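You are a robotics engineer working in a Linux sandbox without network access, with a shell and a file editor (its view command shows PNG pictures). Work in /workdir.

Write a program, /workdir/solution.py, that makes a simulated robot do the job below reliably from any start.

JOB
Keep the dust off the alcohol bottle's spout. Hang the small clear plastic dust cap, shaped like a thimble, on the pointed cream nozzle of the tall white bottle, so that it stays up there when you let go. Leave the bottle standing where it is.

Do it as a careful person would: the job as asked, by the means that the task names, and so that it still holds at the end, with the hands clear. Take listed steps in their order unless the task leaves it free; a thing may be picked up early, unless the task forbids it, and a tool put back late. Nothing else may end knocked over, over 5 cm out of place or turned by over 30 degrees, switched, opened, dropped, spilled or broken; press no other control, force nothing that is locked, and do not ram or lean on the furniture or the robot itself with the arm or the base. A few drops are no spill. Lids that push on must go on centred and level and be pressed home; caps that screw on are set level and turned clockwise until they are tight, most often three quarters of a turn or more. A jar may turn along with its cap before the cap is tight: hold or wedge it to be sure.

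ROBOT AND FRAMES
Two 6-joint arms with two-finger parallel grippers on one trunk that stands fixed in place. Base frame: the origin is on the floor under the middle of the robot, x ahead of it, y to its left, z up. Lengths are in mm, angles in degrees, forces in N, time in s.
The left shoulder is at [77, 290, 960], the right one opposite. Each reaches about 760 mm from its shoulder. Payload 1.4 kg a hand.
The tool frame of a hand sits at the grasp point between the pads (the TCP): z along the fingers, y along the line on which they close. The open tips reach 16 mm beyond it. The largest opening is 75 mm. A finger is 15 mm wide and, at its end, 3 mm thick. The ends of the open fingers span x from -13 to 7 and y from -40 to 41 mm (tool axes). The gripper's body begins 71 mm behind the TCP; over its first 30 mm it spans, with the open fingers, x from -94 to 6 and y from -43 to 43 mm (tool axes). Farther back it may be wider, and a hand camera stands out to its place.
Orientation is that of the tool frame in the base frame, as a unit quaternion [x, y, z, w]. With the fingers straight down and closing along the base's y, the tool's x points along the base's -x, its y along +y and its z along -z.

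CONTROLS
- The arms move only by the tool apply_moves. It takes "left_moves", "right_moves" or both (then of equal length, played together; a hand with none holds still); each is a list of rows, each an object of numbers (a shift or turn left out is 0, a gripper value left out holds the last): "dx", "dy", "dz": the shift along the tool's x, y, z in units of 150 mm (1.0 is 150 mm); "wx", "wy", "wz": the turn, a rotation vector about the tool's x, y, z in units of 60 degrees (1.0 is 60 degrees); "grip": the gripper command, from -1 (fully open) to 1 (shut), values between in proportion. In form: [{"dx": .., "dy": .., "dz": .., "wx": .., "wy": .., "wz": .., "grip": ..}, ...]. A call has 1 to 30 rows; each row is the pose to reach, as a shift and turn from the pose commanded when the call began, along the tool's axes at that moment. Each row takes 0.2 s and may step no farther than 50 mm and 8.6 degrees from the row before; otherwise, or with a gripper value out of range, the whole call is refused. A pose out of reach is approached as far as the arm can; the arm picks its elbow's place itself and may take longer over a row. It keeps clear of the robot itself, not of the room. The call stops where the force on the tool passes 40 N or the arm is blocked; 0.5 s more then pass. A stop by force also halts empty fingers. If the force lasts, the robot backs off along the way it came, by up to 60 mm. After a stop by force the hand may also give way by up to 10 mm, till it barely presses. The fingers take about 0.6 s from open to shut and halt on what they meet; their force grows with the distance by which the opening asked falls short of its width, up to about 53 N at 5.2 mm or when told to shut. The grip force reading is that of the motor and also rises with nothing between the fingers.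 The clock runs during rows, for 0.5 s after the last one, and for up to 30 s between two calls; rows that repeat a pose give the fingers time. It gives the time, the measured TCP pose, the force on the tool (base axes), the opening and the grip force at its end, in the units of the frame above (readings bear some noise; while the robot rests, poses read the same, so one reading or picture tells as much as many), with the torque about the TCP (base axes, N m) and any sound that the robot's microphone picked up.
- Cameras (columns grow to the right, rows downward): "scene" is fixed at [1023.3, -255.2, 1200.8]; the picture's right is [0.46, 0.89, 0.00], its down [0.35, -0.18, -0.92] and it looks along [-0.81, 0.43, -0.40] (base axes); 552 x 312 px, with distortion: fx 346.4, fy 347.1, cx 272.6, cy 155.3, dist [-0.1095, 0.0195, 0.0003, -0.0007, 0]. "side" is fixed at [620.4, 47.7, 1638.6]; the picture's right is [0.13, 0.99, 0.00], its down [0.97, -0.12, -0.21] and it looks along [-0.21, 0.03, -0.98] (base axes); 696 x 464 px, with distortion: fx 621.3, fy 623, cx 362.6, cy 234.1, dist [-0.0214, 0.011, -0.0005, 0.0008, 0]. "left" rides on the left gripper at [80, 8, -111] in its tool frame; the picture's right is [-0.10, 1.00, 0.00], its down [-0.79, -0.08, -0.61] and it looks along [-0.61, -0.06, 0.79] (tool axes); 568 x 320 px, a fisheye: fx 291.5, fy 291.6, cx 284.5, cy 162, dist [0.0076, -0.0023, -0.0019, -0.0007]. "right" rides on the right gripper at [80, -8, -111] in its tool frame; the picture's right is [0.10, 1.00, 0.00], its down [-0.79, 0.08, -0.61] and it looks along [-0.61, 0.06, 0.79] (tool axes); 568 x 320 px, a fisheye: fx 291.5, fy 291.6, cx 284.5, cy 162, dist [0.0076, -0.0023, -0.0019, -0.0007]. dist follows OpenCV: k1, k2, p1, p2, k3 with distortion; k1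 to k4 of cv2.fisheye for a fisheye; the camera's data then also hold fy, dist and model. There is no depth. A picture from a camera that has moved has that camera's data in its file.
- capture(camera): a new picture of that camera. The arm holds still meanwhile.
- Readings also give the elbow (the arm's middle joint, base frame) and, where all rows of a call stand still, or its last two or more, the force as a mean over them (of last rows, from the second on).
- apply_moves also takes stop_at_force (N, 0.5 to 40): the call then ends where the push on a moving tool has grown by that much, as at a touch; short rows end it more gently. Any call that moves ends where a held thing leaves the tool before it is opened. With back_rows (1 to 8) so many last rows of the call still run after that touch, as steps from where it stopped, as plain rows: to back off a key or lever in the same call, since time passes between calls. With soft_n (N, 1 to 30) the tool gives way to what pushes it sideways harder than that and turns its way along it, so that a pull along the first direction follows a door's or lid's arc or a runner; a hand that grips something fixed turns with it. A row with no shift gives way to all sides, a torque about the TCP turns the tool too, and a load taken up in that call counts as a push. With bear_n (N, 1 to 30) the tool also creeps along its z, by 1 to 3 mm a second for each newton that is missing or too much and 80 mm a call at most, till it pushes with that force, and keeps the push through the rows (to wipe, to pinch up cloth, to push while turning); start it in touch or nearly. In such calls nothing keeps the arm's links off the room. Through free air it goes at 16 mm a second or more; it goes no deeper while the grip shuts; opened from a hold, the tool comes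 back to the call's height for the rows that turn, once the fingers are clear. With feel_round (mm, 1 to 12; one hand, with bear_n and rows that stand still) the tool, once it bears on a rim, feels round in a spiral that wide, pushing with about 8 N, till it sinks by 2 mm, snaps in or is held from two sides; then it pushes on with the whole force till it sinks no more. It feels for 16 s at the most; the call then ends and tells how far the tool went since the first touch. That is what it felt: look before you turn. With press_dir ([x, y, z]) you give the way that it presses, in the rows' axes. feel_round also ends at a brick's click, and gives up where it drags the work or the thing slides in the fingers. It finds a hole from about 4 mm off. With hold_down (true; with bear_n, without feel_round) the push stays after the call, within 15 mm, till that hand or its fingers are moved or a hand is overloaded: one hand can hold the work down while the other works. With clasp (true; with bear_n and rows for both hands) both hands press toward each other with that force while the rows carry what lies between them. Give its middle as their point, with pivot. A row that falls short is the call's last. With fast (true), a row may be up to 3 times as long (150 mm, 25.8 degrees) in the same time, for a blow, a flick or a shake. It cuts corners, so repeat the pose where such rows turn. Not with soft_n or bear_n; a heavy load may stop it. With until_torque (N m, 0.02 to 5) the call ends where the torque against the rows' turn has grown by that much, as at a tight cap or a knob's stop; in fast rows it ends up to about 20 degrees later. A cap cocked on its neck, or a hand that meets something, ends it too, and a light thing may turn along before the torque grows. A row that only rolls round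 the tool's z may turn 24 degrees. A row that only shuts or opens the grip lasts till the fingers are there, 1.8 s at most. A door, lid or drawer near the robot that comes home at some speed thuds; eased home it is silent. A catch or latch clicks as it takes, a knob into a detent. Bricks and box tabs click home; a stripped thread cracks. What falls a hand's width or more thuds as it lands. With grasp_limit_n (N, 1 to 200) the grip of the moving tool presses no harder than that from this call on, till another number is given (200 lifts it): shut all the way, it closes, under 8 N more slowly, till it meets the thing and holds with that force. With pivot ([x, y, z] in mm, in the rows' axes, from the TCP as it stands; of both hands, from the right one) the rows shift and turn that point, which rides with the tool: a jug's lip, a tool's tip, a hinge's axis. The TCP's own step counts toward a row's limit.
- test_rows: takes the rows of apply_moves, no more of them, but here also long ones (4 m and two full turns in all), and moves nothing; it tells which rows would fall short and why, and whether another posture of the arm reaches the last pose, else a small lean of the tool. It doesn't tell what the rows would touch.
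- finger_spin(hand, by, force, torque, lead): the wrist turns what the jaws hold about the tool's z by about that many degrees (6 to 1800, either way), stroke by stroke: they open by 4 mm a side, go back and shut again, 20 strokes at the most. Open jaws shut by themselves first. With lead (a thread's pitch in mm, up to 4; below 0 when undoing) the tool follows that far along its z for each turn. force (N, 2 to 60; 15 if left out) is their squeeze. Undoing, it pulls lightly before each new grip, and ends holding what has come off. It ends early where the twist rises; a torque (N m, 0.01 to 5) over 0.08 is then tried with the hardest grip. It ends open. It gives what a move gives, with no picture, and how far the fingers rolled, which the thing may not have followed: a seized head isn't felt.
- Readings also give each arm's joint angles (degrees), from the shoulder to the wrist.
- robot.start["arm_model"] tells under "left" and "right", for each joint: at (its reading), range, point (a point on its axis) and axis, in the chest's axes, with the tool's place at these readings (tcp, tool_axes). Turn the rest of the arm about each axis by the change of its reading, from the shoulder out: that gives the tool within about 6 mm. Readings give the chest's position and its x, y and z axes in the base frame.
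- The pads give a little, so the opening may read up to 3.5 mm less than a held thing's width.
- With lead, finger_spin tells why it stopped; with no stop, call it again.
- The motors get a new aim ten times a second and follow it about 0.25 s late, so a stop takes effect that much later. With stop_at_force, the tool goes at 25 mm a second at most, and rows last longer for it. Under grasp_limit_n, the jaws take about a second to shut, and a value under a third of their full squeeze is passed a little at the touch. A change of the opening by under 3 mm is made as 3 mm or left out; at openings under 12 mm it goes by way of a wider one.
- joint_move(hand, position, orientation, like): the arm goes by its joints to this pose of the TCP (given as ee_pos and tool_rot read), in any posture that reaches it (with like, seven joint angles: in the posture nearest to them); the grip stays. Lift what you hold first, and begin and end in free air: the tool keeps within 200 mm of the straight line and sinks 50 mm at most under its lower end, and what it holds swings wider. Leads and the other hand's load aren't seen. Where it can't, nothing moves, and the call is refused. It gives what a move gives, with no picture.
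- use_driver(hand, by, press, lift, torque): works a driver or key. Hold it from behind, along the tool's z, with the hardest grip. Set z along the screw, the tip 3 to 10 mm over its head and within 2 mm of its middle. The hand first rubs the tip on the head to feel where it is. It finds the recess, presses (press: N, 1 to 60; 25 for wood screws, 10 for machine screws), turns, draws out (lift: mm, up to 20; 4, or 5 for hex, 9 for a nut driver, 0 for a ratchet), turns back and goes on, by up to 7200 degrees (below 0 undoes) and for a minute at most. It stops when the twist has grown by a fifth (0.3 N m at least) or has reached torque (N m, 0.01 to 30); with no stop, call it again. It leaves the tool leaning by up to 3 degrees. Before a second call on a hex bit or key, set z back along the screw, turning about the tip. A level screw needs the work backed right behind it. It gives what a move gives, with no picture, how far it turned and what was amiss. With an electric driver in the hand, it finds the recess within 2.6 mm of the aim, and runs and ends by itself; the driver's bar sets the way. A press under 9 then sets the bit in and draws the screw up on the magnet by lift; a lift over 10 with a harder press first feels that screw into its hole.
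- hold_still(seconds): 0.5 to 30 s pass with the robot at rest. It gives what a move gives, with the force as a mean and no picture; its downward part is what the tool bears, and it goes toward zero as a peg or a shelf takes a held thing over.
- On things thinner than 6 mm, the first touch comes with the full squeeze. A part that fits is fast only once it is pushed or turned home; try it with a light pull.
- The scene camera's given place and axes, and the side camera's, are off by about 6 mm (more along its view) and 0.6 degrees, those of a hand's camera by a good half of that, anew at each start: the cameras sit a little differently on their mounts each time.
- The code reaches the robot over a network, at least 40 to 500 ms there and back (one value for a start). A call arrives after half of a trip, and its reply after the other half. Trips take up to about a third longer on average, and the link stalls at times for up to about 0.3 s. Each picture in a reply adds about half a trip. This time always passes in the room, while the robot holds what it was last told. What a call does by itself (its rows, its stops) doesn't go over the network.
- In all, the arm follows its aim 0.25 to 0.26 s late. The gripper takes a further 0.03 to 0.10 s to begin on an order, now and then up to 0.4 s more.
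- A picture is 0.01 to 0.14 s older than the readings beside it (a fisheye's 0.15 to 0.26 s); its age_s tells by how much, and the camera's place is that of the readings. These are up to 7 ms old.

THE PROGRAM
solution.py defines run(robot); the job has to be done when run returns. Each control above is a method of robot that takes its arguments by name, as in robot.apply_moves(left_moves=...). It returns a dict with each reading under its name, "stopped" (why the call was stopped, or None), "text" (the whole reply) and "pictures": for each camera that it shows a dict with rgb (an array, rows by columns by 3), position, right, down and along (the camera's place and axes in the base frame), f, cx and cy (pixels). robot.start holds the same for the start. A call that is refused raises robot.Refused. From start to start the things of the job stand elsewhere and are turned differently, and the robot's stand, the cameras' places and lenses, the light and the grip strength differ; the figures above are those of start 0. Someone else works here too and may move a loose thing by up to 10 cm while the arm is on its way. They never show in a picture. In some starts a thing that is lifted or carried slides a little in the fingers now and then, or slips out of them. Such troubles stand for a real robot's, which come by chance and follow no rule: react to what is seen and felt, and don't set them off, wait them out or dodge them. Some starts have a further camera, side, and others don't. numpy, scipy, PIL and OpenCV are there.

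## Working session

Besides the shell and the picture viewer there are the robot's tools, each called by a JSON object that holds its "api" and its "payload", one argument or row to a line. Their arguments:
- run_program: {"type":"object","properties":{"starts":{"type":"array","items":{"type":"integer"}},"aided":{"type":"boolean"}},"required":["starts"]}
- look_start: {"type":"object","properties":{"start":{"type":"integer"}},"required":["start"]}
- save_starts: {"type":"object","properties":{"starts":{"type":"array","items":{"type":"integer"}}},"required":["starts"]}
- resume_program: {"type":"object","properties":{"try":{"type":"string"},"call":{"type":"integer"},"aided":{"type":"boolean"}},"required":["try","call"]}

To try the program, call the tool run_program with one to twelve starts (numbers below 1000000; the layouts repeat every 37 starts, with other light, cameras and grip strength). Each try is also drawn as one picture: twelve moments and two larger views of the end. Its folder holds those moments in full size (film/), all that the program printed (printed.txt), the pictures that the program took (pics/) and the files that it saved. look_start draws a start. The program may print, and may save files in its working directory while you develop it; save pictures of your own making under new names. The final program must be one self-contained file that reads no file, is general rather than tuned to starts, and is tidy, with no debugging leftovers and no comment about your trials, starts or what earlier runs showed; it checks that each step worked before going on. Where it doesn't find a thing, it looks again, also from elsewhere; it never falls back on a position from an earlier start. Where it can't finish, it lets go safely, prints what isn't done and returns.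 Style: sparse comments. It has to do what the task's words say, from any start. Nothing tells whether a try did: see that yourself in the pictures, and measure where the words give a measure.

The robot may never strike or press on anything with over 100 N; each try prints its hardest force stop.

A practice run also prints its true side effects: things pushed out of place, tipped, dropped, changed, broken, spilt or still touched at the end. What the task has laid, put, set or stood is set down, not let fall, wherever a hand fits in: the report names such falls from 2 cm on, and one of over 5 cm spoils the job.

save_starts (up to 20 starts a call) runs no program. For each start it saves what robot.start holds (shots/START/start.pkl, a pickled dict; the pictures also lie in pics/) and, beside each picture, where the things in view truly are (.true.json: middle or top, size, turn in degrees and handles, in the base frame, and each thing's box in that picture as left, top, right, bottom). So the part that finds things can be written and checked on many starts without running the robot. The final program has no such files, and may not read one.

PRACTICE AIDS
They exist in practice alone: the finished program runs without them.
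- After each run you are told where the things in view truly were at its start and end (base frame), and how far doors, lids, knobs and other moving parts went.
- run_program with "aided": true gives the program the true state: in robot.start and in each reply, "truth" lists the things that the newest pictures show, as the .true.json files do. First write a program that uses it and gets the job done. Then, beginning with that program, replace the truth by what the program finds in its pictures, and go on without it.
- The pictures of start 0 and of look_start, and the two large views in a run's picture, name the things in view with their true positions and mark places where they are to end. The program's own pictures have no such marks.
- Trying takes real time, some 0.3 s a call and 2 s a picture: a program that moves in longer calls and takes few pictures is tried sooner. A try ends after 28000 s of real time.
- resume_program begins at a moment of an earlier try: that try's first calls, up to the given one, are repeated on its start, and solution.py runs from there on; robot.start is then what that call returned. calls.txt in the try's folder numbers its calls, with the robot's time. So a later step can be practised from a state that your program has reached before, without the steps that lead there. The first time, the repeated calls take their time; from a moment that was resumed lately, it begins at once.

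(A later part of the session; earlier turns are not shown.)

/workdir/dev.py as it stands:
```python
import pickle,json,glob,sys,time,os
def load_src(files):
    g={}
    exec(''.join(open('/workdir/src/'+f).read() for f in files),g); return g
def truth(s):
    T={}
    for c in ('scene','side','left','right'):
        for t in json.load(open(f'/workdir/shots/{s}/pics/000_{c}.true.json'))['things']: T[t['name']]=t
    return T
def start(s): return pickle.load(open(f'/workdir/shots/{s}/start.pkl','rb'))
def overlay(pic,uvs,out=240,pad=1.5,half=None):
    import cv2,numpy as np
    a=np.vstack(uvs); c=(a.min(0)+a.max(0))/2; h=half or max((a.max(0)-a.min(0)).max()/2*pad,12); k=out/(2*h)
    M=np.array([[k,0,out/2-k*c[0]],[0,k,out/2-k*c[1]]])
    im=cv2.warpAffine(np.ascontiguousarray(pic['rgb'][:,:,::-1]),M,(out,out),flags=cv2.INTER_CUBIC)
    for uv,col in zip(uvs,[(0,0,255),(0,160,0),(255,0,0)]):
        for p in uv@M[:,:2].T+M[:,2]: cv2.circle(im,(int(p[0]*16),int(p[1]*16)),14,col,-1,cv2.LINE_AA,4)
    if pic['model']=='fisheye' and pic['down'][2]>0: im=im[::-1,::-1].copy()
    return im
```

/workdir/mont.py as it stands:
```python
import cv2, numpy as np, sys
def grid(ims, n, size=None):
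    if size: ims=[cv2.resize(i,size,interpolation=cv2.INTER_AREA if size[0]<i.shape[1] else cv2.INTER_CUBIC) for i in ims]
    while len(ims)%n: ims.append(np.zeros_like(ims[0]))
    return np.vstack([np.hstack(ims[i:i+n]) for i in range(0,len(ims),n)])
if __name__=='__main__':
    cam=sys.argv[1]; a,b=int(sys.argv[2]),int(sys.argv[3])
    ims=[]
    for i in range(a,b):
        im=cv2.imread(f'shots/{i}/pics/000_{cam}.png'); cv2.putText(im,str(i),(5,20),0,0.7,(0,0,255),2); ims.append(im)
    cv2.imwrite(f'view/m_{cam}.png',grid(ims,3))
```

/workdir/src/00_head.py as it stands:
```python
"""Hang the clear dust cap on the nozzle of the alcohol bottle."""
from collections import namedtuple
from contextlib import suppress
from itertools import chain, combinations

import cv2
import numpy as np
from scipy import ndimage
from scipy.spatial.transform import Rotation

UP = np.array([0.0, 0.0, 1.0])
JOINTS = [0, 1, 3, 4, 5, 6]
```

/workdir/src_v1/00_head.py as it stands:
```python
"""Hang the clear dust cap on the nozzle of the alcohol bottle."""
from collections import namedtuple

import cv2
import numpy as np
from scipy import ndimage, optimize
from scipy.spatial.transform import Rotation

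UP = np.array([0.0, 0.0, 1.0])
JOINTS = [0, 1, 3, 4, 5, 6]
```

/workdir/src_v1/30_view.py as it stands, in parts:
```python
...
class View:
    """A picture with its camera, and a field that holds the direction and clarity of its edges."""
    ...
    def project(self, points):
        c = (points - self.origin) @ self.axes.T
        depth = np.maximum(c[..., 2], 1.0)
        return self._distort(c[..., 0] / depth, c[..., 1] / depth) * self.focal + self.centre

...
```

{"api": "run_program", "payload": {
  "starts": [500440,612441,733442,904443,250444,99445],
  "aided": true
}}

```text
start 500440: the program ran to its end; ended at 314 s after 129 calls; force stops 0; side effects: none; picture: runs/021_start500440/film.png
truly, at the start (base frame, mm): clear dust cap middle [537.0, -120.0, 761.0], turned -90.0 degrees; alcohol bottle cap middle [570.0, 0.0, 868.0], turned 137.0 degrees; stencil case middle [462.0, 150.0, 754.0], turned -90.0 degrees; grey screwdriver middle [479.0, 243.0, 761.0], turned 125.0 degrees; flux syringe cap middle [479.0, 210.0, 762.0], turned 118.0 degrees; plastic pry pick middle [495.0, 150.0, 753.0], turned -90.0 degrees; alcohol bottle middle [570.0, 0.0, 806.0], turned 137.0 degrees; earpiece speaker middle [504.0, 198.0, 754.0], turned -89.0 degrees; flux syringe middle [512.0, 228.0, 762.0], turned 118.0 degrees; toothbrush middle [475.0, 317.0, 758.0], turned 129.0 degrees; used wick piece middle [501.0, 286.0, 753.0], turned -90.0 degrees; phone battery middle [567.0, 170.0, 760.0], turned -91.0 degrees; opened phone middle [579.0, 168.0, 757.0], turned -91.0 degrees; steel dipping dish middle [655.0, -110.0, 764.0], turned -90.0 degrees; flex cable middle [583.0, 239.0, 755.0], turned -90.0 degrees; steel spatula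 middle [558.0, 307.0, 755.0], turned 128.0 degrees
truly, at the end (base frame, mm): clear dust cap middle [570.0, 0.0, 879.0], turned -122.0 degrees; alcohol bottle cap middle [570.0, 0.0, 868.0], turned 137.0 degrees; ring light thumbscrew middle [489.0, 607.0, 971.0], turned to -0.0 degrees (shut 0.0, open 360.0); zoom knob middle [472.0, 627.0, 997.0], turned to 0.0 degrees (shut 0.0, open 270.0); soldering iron middle [421.0, 505.0, 764.0], turned 180.0 degrees; toothbrush middle [475.0, 317.0, 758.0], turned 129.0 degrees; phone main board middle [495.0, 462.0, 773.0], turned -64.0 degrees; grey screwdriver middle [479.0, 243.0, 761.0], turned 125.0 degrees; board holder middle [510.0, 473.0, 769.0], turned -64.0 degrees; used wick piece middle [501.0, 286.0, 753.0], turned -90.0 degrees; microscope head middle [512.0, 650.0, 1048.0], slid to -0.0 (shut -20.0, open 20.0); flux syringe cap middle [479.0, 210.0, 762.0], turned 118.0 degrees; solder wick spool middle [461.0, 555.0, 764.0], turned -90.0 degrees; crumpled tissue middle [550.0, 340.0, 760.0]; flux syringe middle [512.0, 228.0, 762.0], turned 118.0 degrees; soldering iron cord middle [441.0, 395.0, 687.0]
truly, parts that move: ring light thumbscrew turns from 0 (shut) to 360 (open) degrees: -0 at the start, -0 to -0 on the way, -0 at the end; microscope head slides from -20 (shut) to 20 (open) mm: -0 at the start, -0 to -0 on the way, -0 at the end; plate temperature dial turns from 0 (shut) to 270 (open) degrees: 0 at the start, 0 to 0 on the way, 0 at the end; preheating plate switch turns from 0 (shut) to 44 (open) degrees: -0 at the start, -0 to -0 on the way, -0 at the end; zoom knob turns from 0 (shut) to 270 (open) degrees: 0 at the start, 0 to 0 on the way, 0 at the end; tweezers arm turns from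 0 (shut) to 3 (open) degrees: -0 at the start, -0 to -0 on the way, -0 at the end; holder jaw slides from -3 (shut) to 8 (open) mm: -0.1 at the start, -0.1 to -0.1 on the way, -0.1 at the end
Setback: the cap is not in the hand.
Setback: the cap is not in the hand.
Setback: the cap is not in the hand.
Setback: the cap is not in the hand.
The cap hangs on the nozzle.

start 612441: the program ran to its end; ended at 151 s after 68 calls; force stops 0; side effects: none; picture: runs/021_start612441/film.png
truly, at the start (base frame, mm): clear dust cap middle [587.0, -70.0, 761.0], turned -90.0 degrees; alcohol bottle cap middle [516.0, 77.0, 868.0], turned 119.0 degrees; alcohol bottle middle [516.0, 77.0, 806.0], turned 119.0 degrees; stencil case middle [512.0, 200.0, 754.0], turned -90.0 degrees; plastic pry pick middle [545.0, 200.0, 753.0], turned -90.0 degrees; grey screwdriver middle [529.0, 293.0, 761.0], turned 125.0 degrees; flux syringe cap middle [529.0, 260.0, 762.0], turned 118.0 degrees; earpiece speaker middle [554.0, 248.0, 754.0], turned -89.0 degrees; flux syringe middle [562.0, 278.0, 762.0], turned 118.0 degrees
truly, at the end (base frame, mm): clear dust cap middle [516.0, 77.0, 879.0], turned -162.0 degrees; alcohol bottle cap middle [516.0, 77.0, 868.0], turned 119.0 degrees; grey screwdriver middle [529.0, 293.0, 761.0], turned 125.0 degrees; toothbrush middle [525.0, 367.0, 758.0], turned 129.0 degrees; soldering iron middle [471.0, 555.0, 764.0], turned 180.0 degrees; flux syringe cap middle [529.0, 260.0, 762.0], turned 118.0 degrees; used wick piece middle [551.0, 336.0, 753.0], turned -90.0 degrees; ring light thumbscrew middle [539.0, 657.0, 971.0], turned to -0.0 degrees (shut 0.0, open 360.0); stencil case middle [512.0, 200.0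, 754.0], turned -90.0 degrees; zoom knob middle [522.0, 677.0, 997.0], turned to 0.0 degrees (shut 0.0, open 270.0); flux syringe middle [562.0, 278.0, 762.0], turned 118.0 degrees; phone main board middle [545.0, 512.0, 773.0], turned -64.0 degrees; earpiece speaker middle [554.0, 248.0, 754.0], turned -89.0 degrees; board holder middle [560.0, 523.0, 769.0], turned -64.0 degrees; soldering iron cord middle [491.0, 445.0, 687.0]; crumpled tissue middle [600.0, 390.0, 760.0]
truly, parts that move: ring light thumbscrew turns from 0 (shut) to 360 (open) degrees: -0 at the start, -0 to -0 on the way, -0 at the end; zoom knob turns from 0 (shut) to 270 (open) degrees: 0 at the start, 0 to 0 on the way, 0 at the end; plate temperature dial turns from 0 (shut) to 270 (open) degrees: 0 at the start, 0 to 0 on the way, 0 at the end; preheating plate switch turns from 0 (shut) to 44 (open) degrees: -0 at the start, -0 to -0 on the way, -0 at the end
The cap hangs on the nozzle.

start 733442: the program ran to its end; ended at 146 s after 70 calls; force stops 0; side effects: none; picture: runs/021_start733442/film.png
truly, at the start (base frame, mm): clear dust cap middle [587.0, -20.0, 761.0], turned -90.0 degrees; alcohol bottle cap middle [615.0, 99.0, 868.0], turned -132.0 degrees; stencil case middle [512.0, 250.0, 754.0], turned -90.0 degrees; plastic pry pick middle [545.0, 250.0, 753.0], turned -90.0 degrees; grey screwdriver middle [529.0, 343.0, 761.0], turned 125.0 degrees; flux syringe cap middle [529.0, 310.0, 762.0], turned 118.0 degrees; alcohol bottle middle [615.0, 99.0, 806.0], turned -132.0 degrees; earpiece speaker middle [554.0, 298.0, 754.0], turned -89.0 degrees; flux syringe middle [562.0, 328.0, 762.0], turned 118.0 degrees; phone battery middle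 [617.0, 270.0, 760.0], turned -91.0 degrees; used wick piece middle [551.0, 386.0, 753.0], turned -90.0 degrees; toothbrush middle [525.0, 417.0, 758.0], turned 129.0 degrees; opened phone middle [629.0, 268.0, 757.0], turned -91.0 degrees
truly, at the end (base frame, mm): clear dust cap middle [615.0, 99.0, 879.0], turned -150.0 degrees; alcohol bottle cap middle [615.0, 99.0, 868.0], turned -132.0 degrees; grey screwdriver middle [529.0, 343.0, 761.0], turned 125.0 degrees; toothbrush middle [525.0, 417.0, 758.0], turned 129.0 degrees; flux syringe cap middle [529.0, 310.0, 762.0], turned 118.0 degrees; stencil case middle [512.0, 250.0, 754.0], turned -90.0 degrees; used wick piece middle [551.0, 386.0, 753.0], turned -90.0 degrees; flux syringe middle [562.0, 328.0, 762.0], turned 118.0 degrees; earpiece speaker middle [554.0, 298.0, 754.0], turned -89.0 degrees; plastic pry pick middle [545.0, 250.0, 753.0], turned -90.0 degrees; soldering iron middle [471.0, 605.0, 764.0], turned 180.0 degrees; phone main board middle [545.0, 562.0, 773.0], turned -64.0 degrees; crumpled tissue middle [600.0, 440.0, 760.0]; steel spatula middle [608.0, 407.0, 755.0], turned 128.0 degrees; soldering iron cord middle [491.0, 495.0, 687.0]; board holder middle [560.0, 573.0, 769.0], turned -64.0 degrees
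truly, parts that move: ring light thumbscrew turns from 0 (shut) to 360 (open) degrees: -0 at the start, -0 to -0 on the way, -0 at the end; plate temperature dial turns from 0 (shut) to 270 (open) degrees: 0 at the start, 0 to 0 on the way, 0 at the end; preheating plate switch turns from 0 (shut) to 44 (open) degrees: -0 at the start, -0 to -0 on the way, -0 at the end; tweezers arm turns from 0 (shut) to 3 (open) degrees: -0 at the start, -0 to -0 on the way, -0 at the end
Setback: the nozzle is not where it was.
The cap hangs on the nozzle.

start 904443: the program ran to its end; ended at 132 s after 57 calls; force stops 0; side effects: none; picture: runs/021_start904443/film.png
truly, at the start (base frame, mm): clear dust cap middle [537.0, -120.0, 761.0], turned -90.0 degrees; alcohol bottle cap middle [570.0, 0.0, 868.0], turned 137.0 degrees; stencil case middle [462.0, 150.0, 754.0], turned -90.0 degrees; plastic pry pick middle [495.0, 150.0, 753.0], turned -90.0 degrees; grey screwdriver middle [479.0, 243.0, 761.0], turned 125.0 degrees; flux syringe cap middle [479.0, 210.0, 762.0], turned 118.0 degrees; earpiece speaker middle [504.0, 198.0, 754.0], turned -89.0 degrees; alcohol bottle middle [570.0, 0.0, 806.0], turned 137.0 degrees; flux syringe middle [512.0, 228.0, 762.0], turned 118.0 degrees; phone battery middle [567.0, 170.0, 760.0], turned -91.0 degrees; toothbrush middle [475.0, 317.0, 758.0], turned 129.0 degrees; opened phone middle [579.0, 168.0, 757.0], turned -91.0 degrees; steel dipping dish middle [655.0, -110.0, 764.0], turned -90.0 degrees; flex cable middle [583.0, 239.0, 755.0], turned -90.0 degrees
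truly, at the end (base frame, mm): clear dust cap middle [570.0, 0.0, 879.0], turned -161.0 degrees; alcohol bottle cap middle [570.0, 0.0, 868.0], turned 137.0 degrees; soldering iron middle [421.0, 505.0, 764.0], turned 180.0 degrees; toothbrush middle [475.0, 317.0, 758.0], turned 129.0 degrees; phone main board middle [495.0, 462.0, 773.0], turned -64.0 degrees; grey screwdriver middle [479.0, 243.0, 761.0], turned 125.0 degrees; used wick piece middle [501.0, 286.0, 753.0], turned -90.0 degrees; board holder middle [510.0, 473.0, 769.0], turned -64.0 degrees; microscope head middle [512.0, 650.0, 1048.0], slid to -0.0 (shut -20.0, open 20.0); flux syringe cap middle [479.0, 210.0, 762.0], turned 118.0 degrees; solder wick spool middle [461.0, 555.0, 764.0], turned -90.0 degrees; crumpled tissue middle [550.0, 340.0, 760.0]; flux syringe middle [512.0, 228.0, 762.0], turned 118.0 degrees; soldering iron cord middle [441.0, 395.0, 687.0]; steel spatula middle [558.0, 307.0, 755.0], turned 128.0 degrees; focus knob middle [611.0, 574.0, 965.0], turned to -0.2 degrees (shut -300.0, open 300.0)
truly, parts that move: microscope head slides from -20 (shut) to 20 (open) mm: -0 at the start, -0 to -0 on the way, -0 at the end; focus knob turns from -300 (shut) to 300 (open) degrees: -0.2 at the start, -0.2 to -0.2 on the way, -0.2 at the end; plate temperature dial turns from 0 (shut) to 270 (open) degrees: 0 at the start, 0 to 0 on the way, 0 at the end; preheating plate switch turns from 0 (shut) to 44 (open) degrees: -0 at the start, -0 to -0 on the way, -0 at the end; zoom knob turns from 0 (shut) to 270 (open) degrees: 0 at the start, 0 to 0 on the way, 0 at the end; ring light thumbscrew turns from 0 (shut) to 360 (open) degrees: -0 at the start, -0 to -0 on the way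, -0 at the end; tweezers arm turns from 0 (shut) to 3 (open) degrees: -0 at the start, -0 to -0 on the way, -0 at the end; holder jaw slides from -3 (shut) to 8 (open) mm: -0.1 at the start, -0.1 to -0.1 on the way, -0.1 at the end
The cap hangs on the nozzle.

start 250444: the program ran to its end; ended at 155 s after 66 calls; force stops 0; side effects: none; picture: runs/021_start250444/film.png
truly, at the start (base frame, mm): clear dust cap middle [587.0, -20.0, 761.0], turned -90.0 degrees; alcohol bottle cap middle [615.0, 99.0, 868.0], turned -132.0 degrees; stencil case middle [512.0, 250.0, 754.0], turned -90.0 degrees; plastic pry pick middle [545.0, 250.0, 753.0], turned -90.0 degrees; alcohol bottle middle [615.0, 99.0, 806.0], turned -132.0 degrees; grey screwdriver middle [529.0, 343.0, 761.0], turned 125.0 degrees; flux syringe cap middle [529.0, 310.0, 762.0], turned 118.0 degrees; earpiece speaker middle [554.0, 298.0, 754.0], turned -89.0 degrees
truly, at the end (base frame, mm): clear dust cap middle [615.0, 99.0, 879.0], turned -150.0 degrees; alcohol bottle cap middle [615.0, 99.0, 868.0], turned -132.0 degrees; grey screwdriver middle [529.0, 343.0, 761.0], turned 125.0 degrees; toothbrush middle [525.0, 417.0, 758.0], turned 129.0 degrees; flux syringe cap middle [529.0, 310.0, 762.0], turned 118.0 degrees; stencil case middle [512.0, 250.0, 754.0], turned -90.0 degrees; used wick piece middle [551.0, 386.0, 753.0], turned -90.0 degrees; flux syringe middle [562.0, 328.0, 762.0], turned 118.0 degrees; earpiece speaker middle [554.0, 298.0, 754.0], turned -89.0 degrees; plastic pry pick middle [545.0, 250.0, 753.0], turned -90.0 degrees; soldering iron middle [471.0, 605.0, 764.0], turned 180.0 degrees; phone main board middle [545.0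, 562.0, 773.0], turned -64.0 degrees; crumpled tissue middle [600.0, 440.0, 760.0]; steel spatula middle [608.0, 407.0, 755.0], turned 128.0 degrees; soldering iron cord middle [491.0, 495.0, 687.0]; board holder middle [560.0, 573.0, 769.0], turned -64.0 degrees
truly, parts that move: ring light thumbscrew turns from 0 (shut) to 360 (open) degrees: -0 at the start, -0 to -0 on the way, -0 at the end; plate temperature dial turns from 0 (shut) to 270 (open) degrees: 0 at the start, 0 to 0 on the way, 0 at the end; preheating plate switch turns from 0 (shut) to 44 (open) degrees: -0 at the start, -0 to -0 on the way, -0 at the end; tweezers arm turns from 0 (shut) to 3 (open) degrees: -0 at the start, -0 to -0 on the way, -0 at the end
The cap hangs on the nozzle.

start 99445: the program ran to its end; ended at 152 s after 62 calls; force stops 0; side effects: none; picture: runs/021_start99445/film.png
truly, at the start (base frame, mm): clear dust cap middle [537.0, -70.0, 761.0], turned -90.0 degrees; alcohol bottle cap middle [521.0, 115.0, 868.0], turned -39.0 degrees; alcohol bottle middle [521.0, 115.0, 806.0], turned -39.0 degrees; stencil case middle [462.0, 200.0, 754.0], turned -90.0 degrees; plastic pry pick middle [495.0, 200.0, 753.0], turned -90.0 degrees; grey screwdriver middle [479.0, 293.0, 761.0], turned 125.0 degrees; flux syringe cap middle [479.0, 260.0, 762.0], turned 118.0 degrees; earpiece speaker middle [504.0, 248.0, 754.0], turned -89.0 degrees; flux syringe middle [512.0, 278.0, 762.0], turned 118.0 degrees; phone battery middle [567.0, 220.0, 760.0], turned -91.0 degrees; used wick piece middle [501.0, 336.0, 753.0], turned -90.0 degrees; toothbrush middle [475.0, 367.0, 758.0], turned 129.0 degrees; opened phone middle [579.0, 218.0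, 757.0], turned -91.0 degrees; steel dipping dish middle [655.0, -60.0, 764.0], turned -90.0 degrees; scrap shield middle [643.0, -253.0, 755.0], turned -120.0 degrees; scrap tin middle [655.0, -260.0, 768.0], turned -90.0 degrees
truly, at the end (base frame, mm): clear dust cap middle [521.0, 114.0, 879.0], turned -172.0 degrees; alcohol bottle cap middle [521.0, 115.0, 868.0], turned -40.0 degrees; toothbrush middle [475.0, 367.0, 758.0], turned 129.0 degrees; grey screwdriver middle [479.0, 293.0, 761.0], turned 125.0 degrees; flux syringe cap middle [479.0, 260.0, 762.0], turned 118.0 degrees; used wick piece middle [501.0, 336.0, 753.0], turned -90.0 degrees; soldering iron middle [421.0, 555.0, 764.0], turned 180.0 degrees; flux syringe middle [512.0, 278.0, 762.0], turned 118.0 degrees; ring light thumbscrew middle [489.0, 657.0, 971.0], turned to -0.0 degrees (shut 0.0, open 360.0); stencil case middle [462.0, 200.0, 754.0], turned -90.0 degrees; phone main board middle [495.0, 512.0, 773.0], turned -64.0 degrees; earpiece speaker middle [504.0, 248.0, 754.0], turned -89.0 degrees; crumpled tissue middle [550.0, 390.0, 760.0]; board holder middle [510.0, 523.0, 769.0], turned -64.0 degrees; steel spatula middle [558.0, 357.0, 755.0], turned 128.0 degrees; plastic pry pick middle [495.0, 200.0, 753.0], turned -90.0 degrees
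truly, parts that move: ring light thumbscrew turns from 0 (shut) to 360 (open) degrees: -0 at the start, -0 to -0 on the way, -0 at the end; plate temperature dial turns from 0 (shut) to 270 (open) degrees: 0 at the start, 0 to 0 on the way, 0 at the end; preheating plate switch turns from 0 (shut) to 44 (open) degrees: -0 at the start, -0 to -0 on the way, -0 at the end; tweezers arm turns from 0 (shut) to 3 (open) degrees: -0 at the start, -0 to -0 on the way, -0 at the end; zoom knob turns from 0 (shut) to 270 (open) degrees: 0 at the start, 0 to 0 on the way, 0 at the end
The cap hangs on the nozzle.
```

```bash
cd /workdir; grep -v "caps_in\|bottle_in\|scene\]" runs/021_start500440/trace.txt | cut -c1-230
```

```text
    0  [0 side]   T cap ([537.0, -120.0, 761.0], 89, -90.0) bot [570.0, 0.0, 868.0]
    0  find_cap 
    0    [1 side]   T cap ([537.0, -120.0, 761.0], 89, -90.0) bot [570.0, 0.0, 868.0]
    0    inspect 
   16      [3 right] [519.7, -120.5, 862.9] 48.1 T cap ([537.0, -120.0, 761.0], 89, -90.0) bot [570.0, 0.0, 868.0]
   16      cap_near = Pose([ 524.8 -132.7  770. ] [1.0, 0.06, -0.02] 1.56)
   16    inspect = True
   16  FAKE cap [ 477.5 -179.9  760.6]
   16  pick 
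   25    [6 right] [430.0, -181.7, 816.3] 48.1 T cap ([537.0, -120.0, 761.0], 89, -90.0) bot [570.0, 0.0, 868.0]
   25    cap_near = Pose([ 516.3 -127.1  745.8] [1.0, 0.05, -0.02] 1.37)
   25  pick 
   33    [9 right] [469.8, -131.0, 821.9] 48.1 T cap ([537.0, -120.0, 761.0], 89, -90.0) bot [570.0, 0.0, 868.0]
   33    cap_near = Pose([ 520.5 -127.7  750.5] [1.0, 0.04, -0.02] 1.29)
   41      [10 right] [494.9, -128.9, 778.4] 48.1 T cap ([537.0, -120.0, 761.0], 89, -90.0) bot [570.0, 0.0, 868.0]
   41    track = Pose([ 524.5 -127.7  750. ] [1.0, 0.04, 0.0] 0.91)
   45      [11 right] [514.1, -128.9, 757.7] 48.1 T cap ([537.0, -120.0, 761.0], 89, -90.0) bot [570.0, 0.0, 868.0]
   45    track = Pose([ 525.3 -127.2  750.4] [1.0, 0.05, -0.02] 0.85)
   50  [12 right] [479.4, -129.3, 807.8] 19.8 T cap ([504.0, -125.0, 811.0], 89, -86.0) bot [570.0, 0.0, 868.0]
   50  see_held = Pose([ 491.5 -130.7  798.2] [0.98, 0.09, -0.19] 0.87)
   50  set_down Plan(0.95 right [ 527.  -182.1  780.6] h-90 t-33)
   77  pick 
   83    [16 right] [491.6, -167.3, 835.9] 47.8 T cap ([536.0, -190.0, 767.0], 180, -179.0) bot [570.0, 0.0, 868.0]
   83    cap_near = Pose([ 522.7 -195.1  758.9] [-0.05, -0.05, -1.0] 1.80)
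   94      [17 right] [501.6, -192.7, 790.4] 47.8 T cap ([536.0, -190.0, 767.0], 180, -179.0) bot [570.0, 0.0, 868.0]
   94    track = Pose([ 525.4 -194.   756.4] [-0.02, -0.05, -1.0] 1.01)
  102      [18 right] [519.6, -193.2, 765.8] 47.8 T cap ([536.0, -190.0, 767.0], 180, -179.0) bot [570.0, 0.0, 868.0]
  102    track = Pose([ 528.  -193.2  755.7] [-0.04, -0.05, -1.0] 0.87)
  107    TROUBLE the cap is not in the hand
  107  recover 
  110  find_cap 
  115    inspect 
  122      [20 right] [546.6, -177.4, 862.0] 47.6 T cap ([577.0, -180.0, 767.0], 180, -64.0) bot [570.0, 0.0, 868.0]
  122      cap_near = Pose([ 567.9 -185.4  763.3] [0.03, 0.04, 1.0] 1.20)
  122    inspect = True
  122  pick 
  130    [23 right] [527.7, -173.8, 824.2] 47.6 T cap ([577.0, -180.0, 767.0], 180, -64.0) bot [570.0, 0.0, 868.0]
  130    cap_near = Pose([ 562.  -182.4  757.7] [-0.05, -0.05, -1.0] 1.58)
  130  pick 
  135    [26 right] [521.4, -171.3, 823.0] 47.6 T cap ([577.0, -180.0, 767.0], 180, -64.0) bot [570.0, 0.0, 868.0]
  135    cap_near = Pose([ 561.5 -182.2  757.3] [-0.06, -0.05, -1.0] 1.45)
  143      [27 right] [542.9, -174.9, 789.1] 47.6 T cap ([577.0, -180.0, 767.0], 180, -64.0) bot [570.0, 0.0, 868.0]
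  143    track = Pose([ 564.6 -181.8  757.4] [-0.02, -0.06, -1.0] 1.01)
  148      [28 right] [559.3, -179.5, 767.3] 47.6 T cap ([577.0, -180.0, 767.0], 180, -64.0) bot [570.0, 0.0, 868.0]
  148    track = Pose([ 565.8 -182.   757.9] [-0.07, -0.05, -1.0] 0.82)
  152    TROUBLE the cap is not in the hand
  152  recover 
  156  find_cap 
  161    inspect 
  168      [30 right] [598.6, -182.5, 866.8] 48.3 T cap ([631.0, -188.0, 767.0], 180, -177.0) bot [570.0, 0.0, 868.0]
  168      cap_near = Pose([ 619.1 -192.9  765. ] [-0.02, -0.03, -1.0] 1.25)
  168    inspect = True
  168  pick 
  174    [33 right] [577.0, -188.0, 823.5] 48.3 T cap ([631.0, -188.0, 767.0], 180, -177.0) bot [570.0, 0.0, 868.0]
  174    cap_near = Pose([ 615.5 -190.6  758.3] [-0.07, -0.05, -1.0] 1.47)
  182      [34 right] [595.3, -185.5, 790.3] 48.3 T cap ([631.0, -188.0, 767.0], 180, -177.0) bot [570.0, 0.0, 868.0]
  182    track = Pose([ 618.7 -191.5  758.3] [-0.02, -0.05, -1.0] 0.81)
  186      [35 right] [613.8, -190.0, 767.9] 48.3 T cap ([631.0, -188.0, 767.0], 180, -177.0) bot [570.0, 0.0, 868.0]
  186    track = Pose([ 621.6 -191.4  757.3] [-0.05, -0.05, -1.0] 0.74)
  191    TROUBLE the cap is not in the hand
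  191  recover 
  195  find_cap 
  200    inspect 
  207      [37 right] [599.6, -189.1, 865.6] 47.8 T cap ([638.0, -191.0, 767.0], 180, 178.0) bot [570.0, 0.0, 868.0]
  207      cap_near = Pose([ 623.9 -196.   766.9] [-0.01, -0.04, -1.0] 1.28)
  207    inspect = True
  207  pick 
  213    [40 right] [581.5, -190.8, 823.3] 47.8 T cap ([638.0, -191.0, 767.0], 180, 178.0) bot [570.0, 0.0, 868.0]
  213    cap_near = Pose([ 623.5 -194.1  757.3] [-0.06, -0.05, -1.0] 1.48)
  221      [41 right] [603.3, -190.2, 788.5] 47.8 T cap ([638.0, -191.0, 767.0], 180, 178.0) bot [570.0, 0.0, 868.0]
  221    track = Pose([ 625.8 -195.   758.3] [-0.01, -0.05, -1.0] 0.80)
  225      [42 right] [620.9, -194.3, 768.8] 47.8 T cap ([638.0, -191.0, 767.0], 180, 178.0) bot [570.0, 0.0, 868.0]
  225    track = Pose([ 628.8 -195.6  757.2] [-0.05, -0.06, -1.0] 0.76)
  230    TROUBLE the cap is not in the hand
  230  recover 
  234  find_cap 
  239    inspect 
  246      [44 right] [604.3, -191.0, 862.1] 48.3 T cap ([646.0, -198.0, 767.0], 180, -165.0) bot [570.0, 0.0, 868.0]
  246      cap_near = Pose([ 630.1 -203.3  761.7] [0.02, -0.04, -1.0] 1.22)
  246    inspect = True
  246  pick 
  252    [47 right] [587.2, -196.8, 822.1] 48.3 T cap ([646.0, -198.0, 767.0], 180, -165.0) bot [570.0, 0.0, 868.0]
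  252    cap_near = Pose([ 632.6 -200.5  756.4] [-0.02, -0.04, -1.0] 1.42)
  263      [48 right] [612.5, -196.1, 788.9] 48.3 T cap ([646.0, -198.0, 767.0], 180, -165.0) bot [570.0, 0.0, 868.0]
  263    track = Pose([ 634.2 -201.7  757.3] [-0.03, -0.05, -1.0] 0.81)
  267      [49 right] [627.9, -199.9, 765.7] 48.3 T cap ([646.0, -198.0, 767.0], 180, -165.0) bot [570.0, 0.0, 868.0]
  267    track = Pose([ 636.1 -201.1  757.9] [-0.05, -0.05, -1.0] 0.81)
  271      [50 right] [630.2, -198.7, 767.2] 48.3 T cap ([646.0, -198.0, 767.0], 180, -165.0) bot [570.0, 0.0, 868.0]
  271    track = Pose([ 637.5 -201.9  758.1] [-0.05, -0.04, -1.0] 0.81)
  276  [51 right] [600.8, -192.1, 817.6] 19.1 T cap ([616.0, -194.0, 816.0], 180, -163.0) bot [570.0, 0.0, 868.0]
  276  see_held = Pose([ 607.6 -196.7  806.7] [-0.05, -0.04, -1.0] 0.80)
  276  hang 
  276    FAKE bottle [502.5   2.  862. ]
  281      [52 right] [424.1, -15.6, 954.7] 19.1 T cap ([435.0, -2.0, 953.0], 177, -123.0) bot [570.0, 0.0, 868.0]
  281    face_nozzle = view Pose([562.  -10.7 851.6] [0.08, 0.07, 0.99] 0.76)
  281    see_held = Pose([432.  -13.5 943.9] [0.0, -0.0, -1.0] 0.75)
  288    [53 right] [539.6, -22.4, 921.8] 19.1 T cap ([550.0, -8.0, 920.0], 177, -122.0) bot [570.0, 0.0, 868.0]
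  288    see_held = Pose([547.5 -20.4 910.3] [0.0, 0.0, -1.0] 0.84)
  288    see_nozzle = Pose([565.2 -15.7 853.8] [0.03, 0.05, 1.0] 0.88) tint -0.035 flank 0.002
  295    [54 right] [557.9, -16.6, 916.0] 19.1 T cap ([568.0, -2.0, 914.0], 177, -122.0) bot [570.0, 0.0, 868.0]
  295    see_held = Pose([565.8 -14.6 904.6] [0.01, 0.0, -1.0] 0.87)
  295    see_nozzle = Pose([565.2 -16.  855.1] [0.05, 0.07, 1.0] 0.80) tint -0.028 flank 0.005
  298    [55 right] [558.4, -16.3, 904.8] 19.1 T cap ([569.0, -2.0, 904.0], 177, -121.0) bot [570.0, 0.0, 868.0]
  298    see_held = Pose([566.4 -13.9 894. ] [0.02, 0.01, -1.0] 0.76)
  298    see_nozzle = Pose([564.6 -15.9 854.9] [0.05, 0.07, 1.0] 0.92) tint -0.033 flank 0.106
  301    [56 right] [558.0, -16.9, 885.0] 19.1 T cap ([568.0, -2.0, 884.0], 176, -121.0) bot [570.0, 0.0, 868.0]
  301    see_held = Pose([565.9 -14.4 874.2] [0.02, 0.01, -1.0] 0.65)
  301    see_nozzle = Pose([566.1 -14.4 853.6] [0.05, 0.08, 1.0] 0.84) tint 0.094 flank -0.035
  306  is_hung 
  307      [58 right] [483.9, -26.7, 947.1] 48.1 T cap ([570.0, 0.0, 879.0], 180, -122.0) bot [570.0, 0.0, 868.0]
  307    face_nozzle = view Pose([559.9 -13.7 854.9] [0.06, 0.07, 1.0] 0.75)
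  307    see_nozzle = Pose([559.9 -13.7 854.9] [0.06, 0.07, 1.0] 0.75) tint 0.050 flank 0.126
  307  is_hung = True
```

View /workdir/runs/021_start500440/film.png

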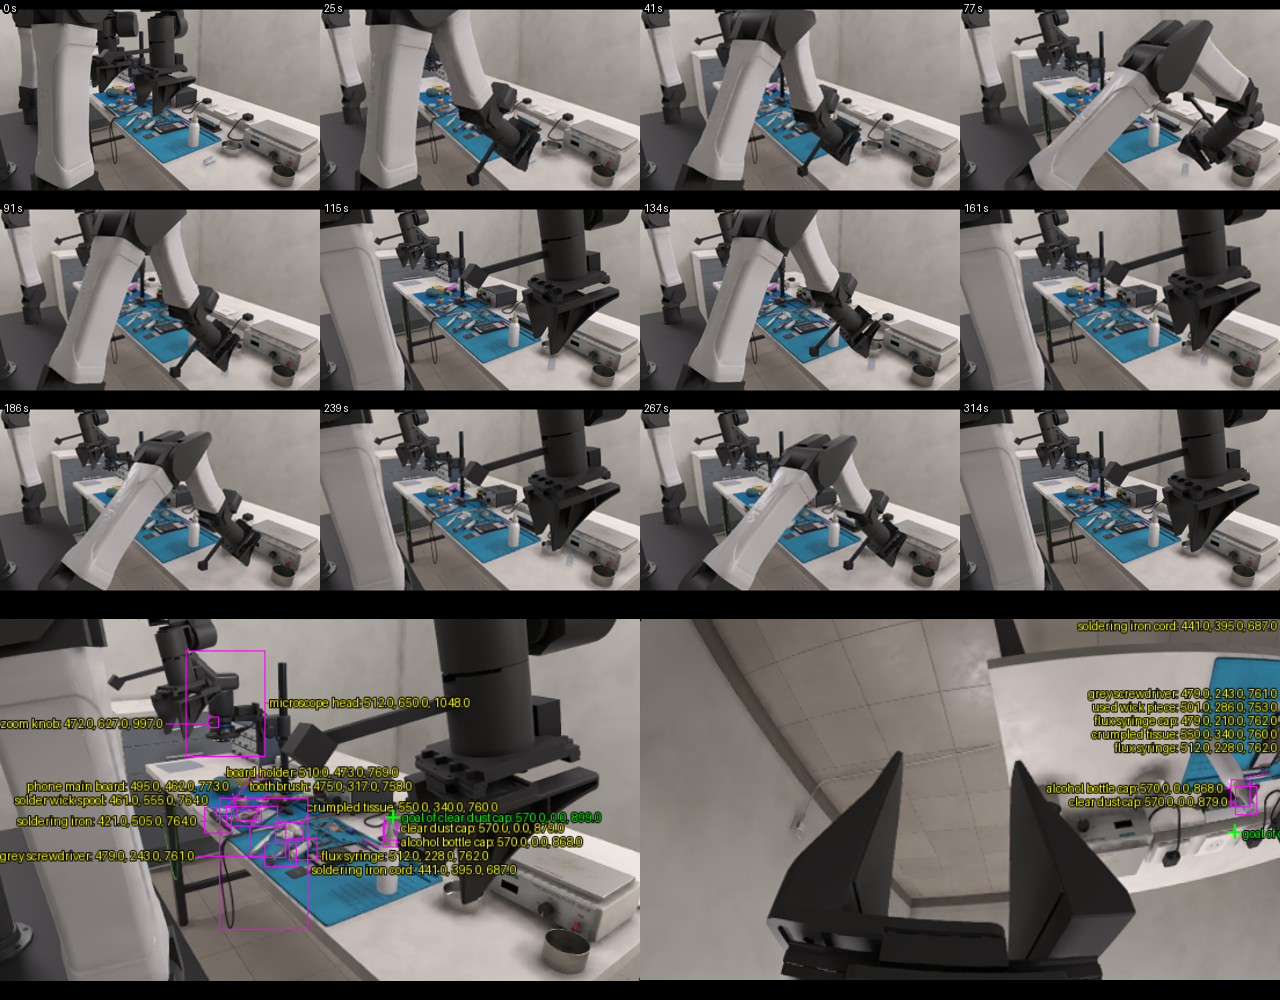

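```bash
cd /workdir; cat sh2.py; sed -n 1,200p runs/021_start500440/calls.txt | cut -c1-200 | sed -n 36,50p; python sh2.py 021_start500440:18,28,35,42,50,51
```

```text
# usage: sh2.py [full] run:idx,idx run:idx ...
from dev import *
globals().update(load_src(['00_head.py','10_arm.py','30_view.py','35_fit.py','40_find.py']))
from mont import grid
args=sys.argv[1:]; full=args[0]=='full'; args=args[full:]
ims=[]
for a in args:
    r,ix=a.split(':'); L=pickle.load(open(f'runs/{r}/log.pkl','rb'))
    for i in map(int,ix.split(',')):
        e=L[i]; v=View(e['pic']); uv=[]
        for name,fs in e['fits']:
            for f in fs[:1]: uv.append((NOZZLE if 'nozzle' in name else CAP).outline(v,f[0],f[1])[0])
        if full or not uv:
            im=cv2.resize(e['pic']['rgb'][:,:,::-1],(640,360)); k=np.array([640,360])/v.size
            for u in uv:
                for p in (u*k)[::3]: cv2.circle(im,(int(p[0]),int(p[1])),0,(0,0,255),-1)
            if v.fisheye and e['pic']['down'][2]>0: im=im[::-1,::-1].copy()
            if not full: im=cv2.resize(im,(320,320))
        else: im=overlay(e['pic'],uv,320,1.5)
        cv2.putText(im,f'{r[9:]}:{i}',(4,16),0,0.55,(0,0,255),2); ims.append(im)
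cv2.imwrite('view/a.png',grid(ims,min(len(ims),3 if full else 6)))
36 91.1 s apply_moves
37 94.3 s apply_moves
38 94.5 s capture
39 98.4 s apply_moves
40 101.7 s apply_moves
41 101.8 s capture
42 106.8 s apply_moves
43 108.7 s apply_moves
44 110.3 s apply_moves
45 115.0 s apply_moves
46 115.1 s capture
47 122.0 s apply_moves
48 122.2 s capture
49 125.8 s capture
50 129.7 s apply_moves
```

View /workdir/view/a.png

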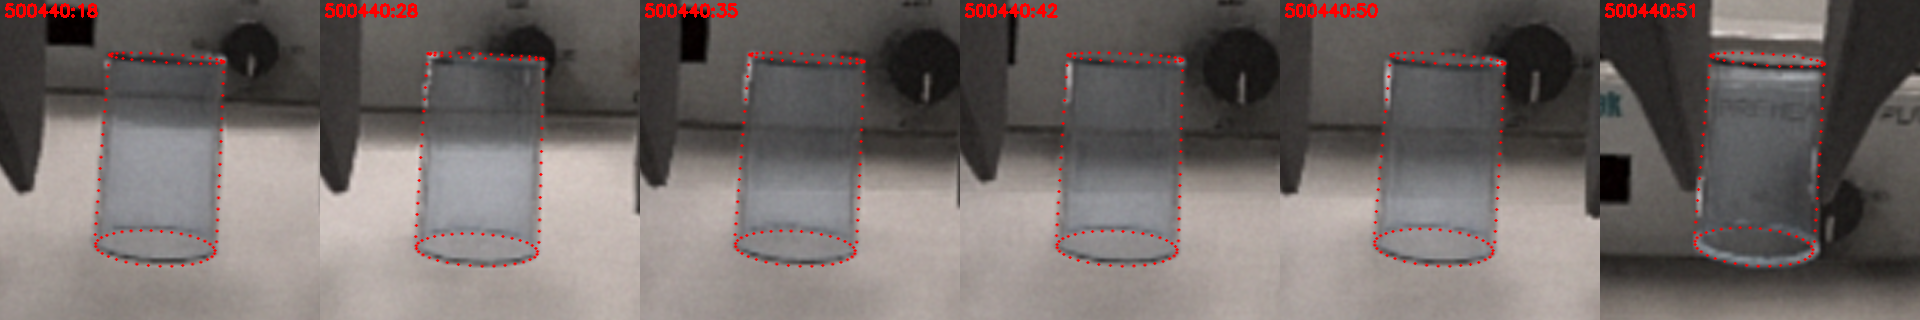

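```bash
cd /workdir; cat dev.py | head -50; for f in t_cal.py t_cal2.py t_cal3.py t_dep.py; do echo "--- $f"; cat $f | head -50; done
```

```text
import pickle,json,glob,sys,time,os
def load_src(files):
    g={}
    exec(''.join(open('/workdir/src/'+f).read() for f in files),g); return g
def truth(s):
    T={}
    for c in ('scene','side','left','right'):
        for t in json.load(open(f'/workdir/shots/{s}/pics/000_{c}.true.json'))['things']: T[t['name']]=t
    return T
def start(s): return pickle.load(open(f'/workdir/shots/{s}/start.pkl','rb'))
def overlay(pic,uvs,out=240,pad=1.5,half=None):
    import cv2,numpy as np
    a=np.vstack(uvs); c=(a.min(0)+a.max(0))/2; h=half or max((a.max(0)-a.min(0)).max()/2*pad,12); k=out/(2*h)
    M=np.array([[k,0,out/2-k*c[0]],[0,k,out/2-k*c[1]]])
    im=cv2.warpAffine(np.ascontiguousarray(pic['rgb'][:,:,::-1]),M,(out,out),flags=cv2.INTER_CUBIC)
    for uv,col in zip(uvs,[(0,0,255),(0,160,0),(255,0,0)]):
        for p in uv@M[:,:2].T+M[:,2]: cv2.circle(im,(int(p[0]*16),int(p[1]*16)),14,col,-1,cv2.LINE_AA,4)
    if pic['model']=='fisheye' and pic['down'][2]>0: im=im[::-1,::-1].copy()
    return im
--- t_cal.py
from dev import *
G=load_src(['00_head.py','10_arm.py','30_view.py','35_fit.py','40_find.py']); globals().update(G)
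np.set_printoptions(precision=1,suppress=True,linewidth=200)
S=[]
for d in sorted(glob.glob('runs/011_*')+glob.glob('runs/012_*')):
    L=pickle.load(open(d+'/log.pkl','rb'))
    H=[i for i,e in enumerate(L) if 'hang' in e['stack'] and 'see_held' in dict(e['fits'])][:5]
    i0=max(i for i in range(H[0]) if 'track' in dict(L[i]['fits']))
    def pose(e):
        s=e['cam']; return np.array(e['pose'][s+'_ee_pos']),Rotation.from_quat(e['pose'][s+'_tool_rot']).as_matrix()
    c=dict(L[i0]['fits'])['track'][0]; p,R=pose(L[i0]); h=((c[0]-p)@R*[1,0,1],unit(c[1]@R*[1,0,1]))
    seq=[(View(L[i0]['pic']),c[0],c[1],R)]
    for i in H:
        p,R=pose(L[i]); v=View(L[i]['pic']); f=CAP.fit(v,p+R@h[0],R@h[1],[2,1,.1],.1); seq.append((v,f.origin,f.axis,R))
    S.append((d[5:],seq))
def ev(CAP,soft,show=False):
    G['SOFT']=tuple(max(x,soft) for x in (2.0, 1.6, 1.2, 0.9, 0.7, 0.5, 0.3, 0.1, 0.1, 0.1))
    D=[];T=[];Q=[]
    for n,seq in S:
        F=[(CAP.fit(v,o,a,[1,1,8],10),v,R) for v,o,a,R in seq]
        d=np.array([np.linalg.norm(f.origin-v.origin) for f,v,R in F]); t=np.array([np.degrees(np.arctan2((f.axis@R)[0],(f.axis@R)[2])) for f,v,R in F])
        if show: print(n,d,t)
        D.append(d);T.append(t);Q.append([f.score for f,v,R in F])
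    def st(D): 
        D=np.array(D); return 'pre %.1f held-pre %.1f±%.1f within %.1f'%(D[:,0].mean(),(D[:,1:]-D[:,:1]).mean(),(D[:,1:]-D[:,:1]).std(),D[:,1:].std(1).mean())
    print('soft',soft,'depth',st(D),'| tilt',st(T),'| score %.3f %.3f'%(np.mean(Q,0)[0],np.mean(Q,0)[1:].mean()),flush=True)
if __name__=='__main__':
    for soft in (0.1,1.0,1.5): ev(CAP,soft,soft==1.0)
--- t_cal2.py
from t_cal import *
from mont import grid
# mean picture of the held cap, warped by its pre-grasp pose
ims=[]
for n,seq in S:
    acc=[]
    for v,o,a,R in seq[1:4]:
        ray=unit(o-v.origin); x=unit(np.cross(a,ray)); y=np.cross(ray,x)
        gy,gx=np.mgrid[-24:24:.125,-15:15:.125]
        acc.append(sample(v.colour,v.project(o+gx[...,None]*x+gy[...,None]*y))/v.white.mean())
    v,o,a,R=seq[0]; ray=unit(o-v.origin); x=unit(np.cross(a,ray)); y=np.cross(ray,x)
    pre=sample(v.colour,v.project(o+gx[...,None]*x+gy[...,None]*y))/v.white.mean()
    ims.append((pre,np.mean(acc,0)))
def u8(a):
    im=np.clip(a*230,0,255).astype(np.uint8)[:,:,::-1].copy()
    for k in (-17,0,17): im[int((k+24)*8),:12]=(0,0,255)
    return im
cv2.imwrite('view/a.png',grid([u8(p) for p,h in ims[:7]]+[u8(h) for p,h in ims[:7]]+[u8(h) for p,h in ims[7:]],7))
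--- t_cal3.py
from t_cal import *
pre=[(np.linalg.norm(CAP.fit(v,o,a,[1,1,8],10).origin-v.origin)) for v,o,a,R in [s[1][0] for s in S]]
def ev2(M,soft,show=False):
    G['SOFT']=tuple(max(x,soft) for x in (2.0, 1.6, 1.2, 0.9, 0.7, 0.5, 0.3, 0.1, 0.1, 0.1))
    D=[];T=[];Q=[];Mo=[]
    for (n,seq),d0 in zip(S,pre):
        F=[(M.fit(v,o,a,[1,1,8],10),v,R,o,a) for v,o,a,R in seq[1:]]
        d=np.array([np.linalg.norm(f.origin-v.origin)-d0 for f,v,R,o,a in F]); t=np.array([np.degrees(np.arctan2((f.axis@R)[0],(f.axis@R)[2])-np.arctan2((a@R)[0],(a@R)[2])) for f,v,R,o,a in F])
        m=np.array([np.linalg.norm(f.origin+17*f.axis-v.origin)-np.linalg.norm(o+17*a-v.origin) for f,v,R,o,a in F])
        if show: print(n,d,t,m)
        D.append(d);T.append(t);Q.append([f[0].score for f in F]);Mo.append(m)
    st=lambda D:'%.1f±%.1f (%.1f)'%(np.mean(D),np.std(D),np.std(D,1).mean())
    print('  soft',soft,'depth',st(D),'tilt',st(T),'mouth',st(Mo),'score %.3f'%np.mean(Q),flush=True)
for ht,hm,rt,rm,w,arc in ((16.5,16.3,9.8,10.5,0,180),(16.5,16.3,9.8,10.5,0,70),(16.5,16.3,9.8,10.5,1,70),(16.2,16.2,9.8,10.3,0,70)):
    print(ht,hm,rt,rm,w,arc)
    for soft in (0.5,1.0,1.5): ev2(Shape([(8,10.5,15,10.7)][:w], [(-ht, rt, arc), (hm, rm, 180)], 1.5),soft)
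--- t_dep.py
from dev import *
globals().update(load_src(['00_head.py','10_arm.py','30_view.py','35_fit.py','40_find.py']))
np.set_printoptions(precision=1,suppress=True,linewidth=200)
for d in sorted(glob.glob('runs/011_*')+glob.glob('runs/012_*')):
    L=pickle.load(open(d+'/log.pkl','rb')); pre=None; rows=[]
    for i,e in enumerate(L):
        F=dict(e['fits'])
        if e['cam'] in('side','scene'): continue
        o=np.array(e['pic']['position'])
        if 'track' in F:
            if rows: break
            v=View(e['pic']); f=CAP.fit(v,F['track'][0][0],F['track'][0][1],[1,1,10],2)
            pre=np.linalg.norm(F['track'][0][0]-o),np.linalg.norm(f.origin-o)
        if 'see_held' in F and ('see_nozzle' in F or 'face_nozzle' in F) and e['cap'] and e['bot']:
            v=View(e['pic']); c=F['see_held'][0]; n=(F.get('see_nozzle') or F['face_nozzle'])[0]
            cf=CAP.fit(v,c[0],c[1],[1,1,10],3); nf=NOZZLE.fit(v,n[0],n[1],[1,1,10],3)
            ray=unit(c[0]-o); D=np.array(e['cap']['centre'])-(np.array(e['bot']['centre'])-6.3*UP)
            rows.append((i,np.linalg.norm(cf.origin-o),(nf.origin+D-o)@ray,np.linalg.norm(nf.origin-o),np.linalg.norm(D)))
    print(d[5:],'pre %.0f %.0f'%pre,'| free',' '.join('%.0f'%r[1] for r in rows),'| by nozzle',' '.join('%.0f(%.0f)'%(r[2],r[4]) for r in rows))
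```

```bash
cd /workdir; cat > t_tips.py <<'E'
from dev import *
globals().update(load_src(['00_head.py','10_arm.py','30_view.py','35_fit.py','40_find.py']))
from mont import grid
np.set_printoptions(precision=1,suppress=True,linewidth=200)
ims=[]
for d in sorted(glob.glob('runs/021_*')+glob.glob('runs/018_*')):
    L=pickle.load(open(d+'/log.pkl','rb'))
    e=[e for e in L if e['cam'] in('right',) and 'inspect' in e['stack']]
    e=[e for e in L if e['cam'] in('right',) and 'track' in dict(e['fits'])]
    if not e: continue
    e=e[0]; v=View(e['pic']); s=e['cam']
    p,R=np.array(e['pose'][s+'_ee_pos']),Rotation.from_quat(e['pose'][s+'_tool_rot']).as_matrix(); w=e['pose'][s+'_width']
    uv=v.project(p+np.array([[x,sg*w/2,16] for x in (0,) for sg in(-1,1)])@R.T)
    im=overlay(e['pic'],[uv],480,1.5); cv2.putText(im,d[9:],(4,16),0,0.55,(0,0,255),2); ims.append(im[120:400]); print(d,(v.origin-p)@R,v.focal,v.centre,w)
cv2.imwrite('view/a.png',grid(ims,4))
E
python t_tips.py
```

```text
runs/018_start410 [  80.6   -7.8 -110. ] [291.5 291.6] [284.5 162. ] 47.9
runs/018_start411 [  80.6   -7.9 -110. ] [291.5 291.6] [284.5 162. ] 48.0
runs/018_start412 [  81.1   -7.  -110.7] [291.5 291.6] [284.5 162. ] 48.0
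runs/018_start413 [  80.6   -9.2 -110.2] [291.5 291.6] [284.5 162. ] 48.0
runs/018_start414 [  79.6   -7.8 -108.9] [291.5 291.6] [284.5 162. ] 48.0
runs/018_start415 [  80.5   -8.2 -110.2] [291.5 291.6] [284.5 162. ] 48.1
runs/021_start250444 [  80.8   -7.1 -111.1] [291.5 291.6] [284.5 162. ] 48.1
runs/021_start500440 [  80.6   -8.4 -110.7] [291.5 291.6] [284.5 162. ] 48.1
runs/021_start612441 [  80.3   -8.1 -110. ] [291.5 291.6] [284.5 162. ] 48.0
runs/021_start733442 [  81.2   -7.5 -110.9] [291.5 291.6] [284.5 162. ] 47.9
runs/021_start904443 [  81.2   -7.5 -111.1] [291.5 291.6] [284.5 162. ] 48.0
runs/021_start99445 [  80.7   -8.7 -110.5] [291.5 291.6] [284.5 162. ] 47.9
```

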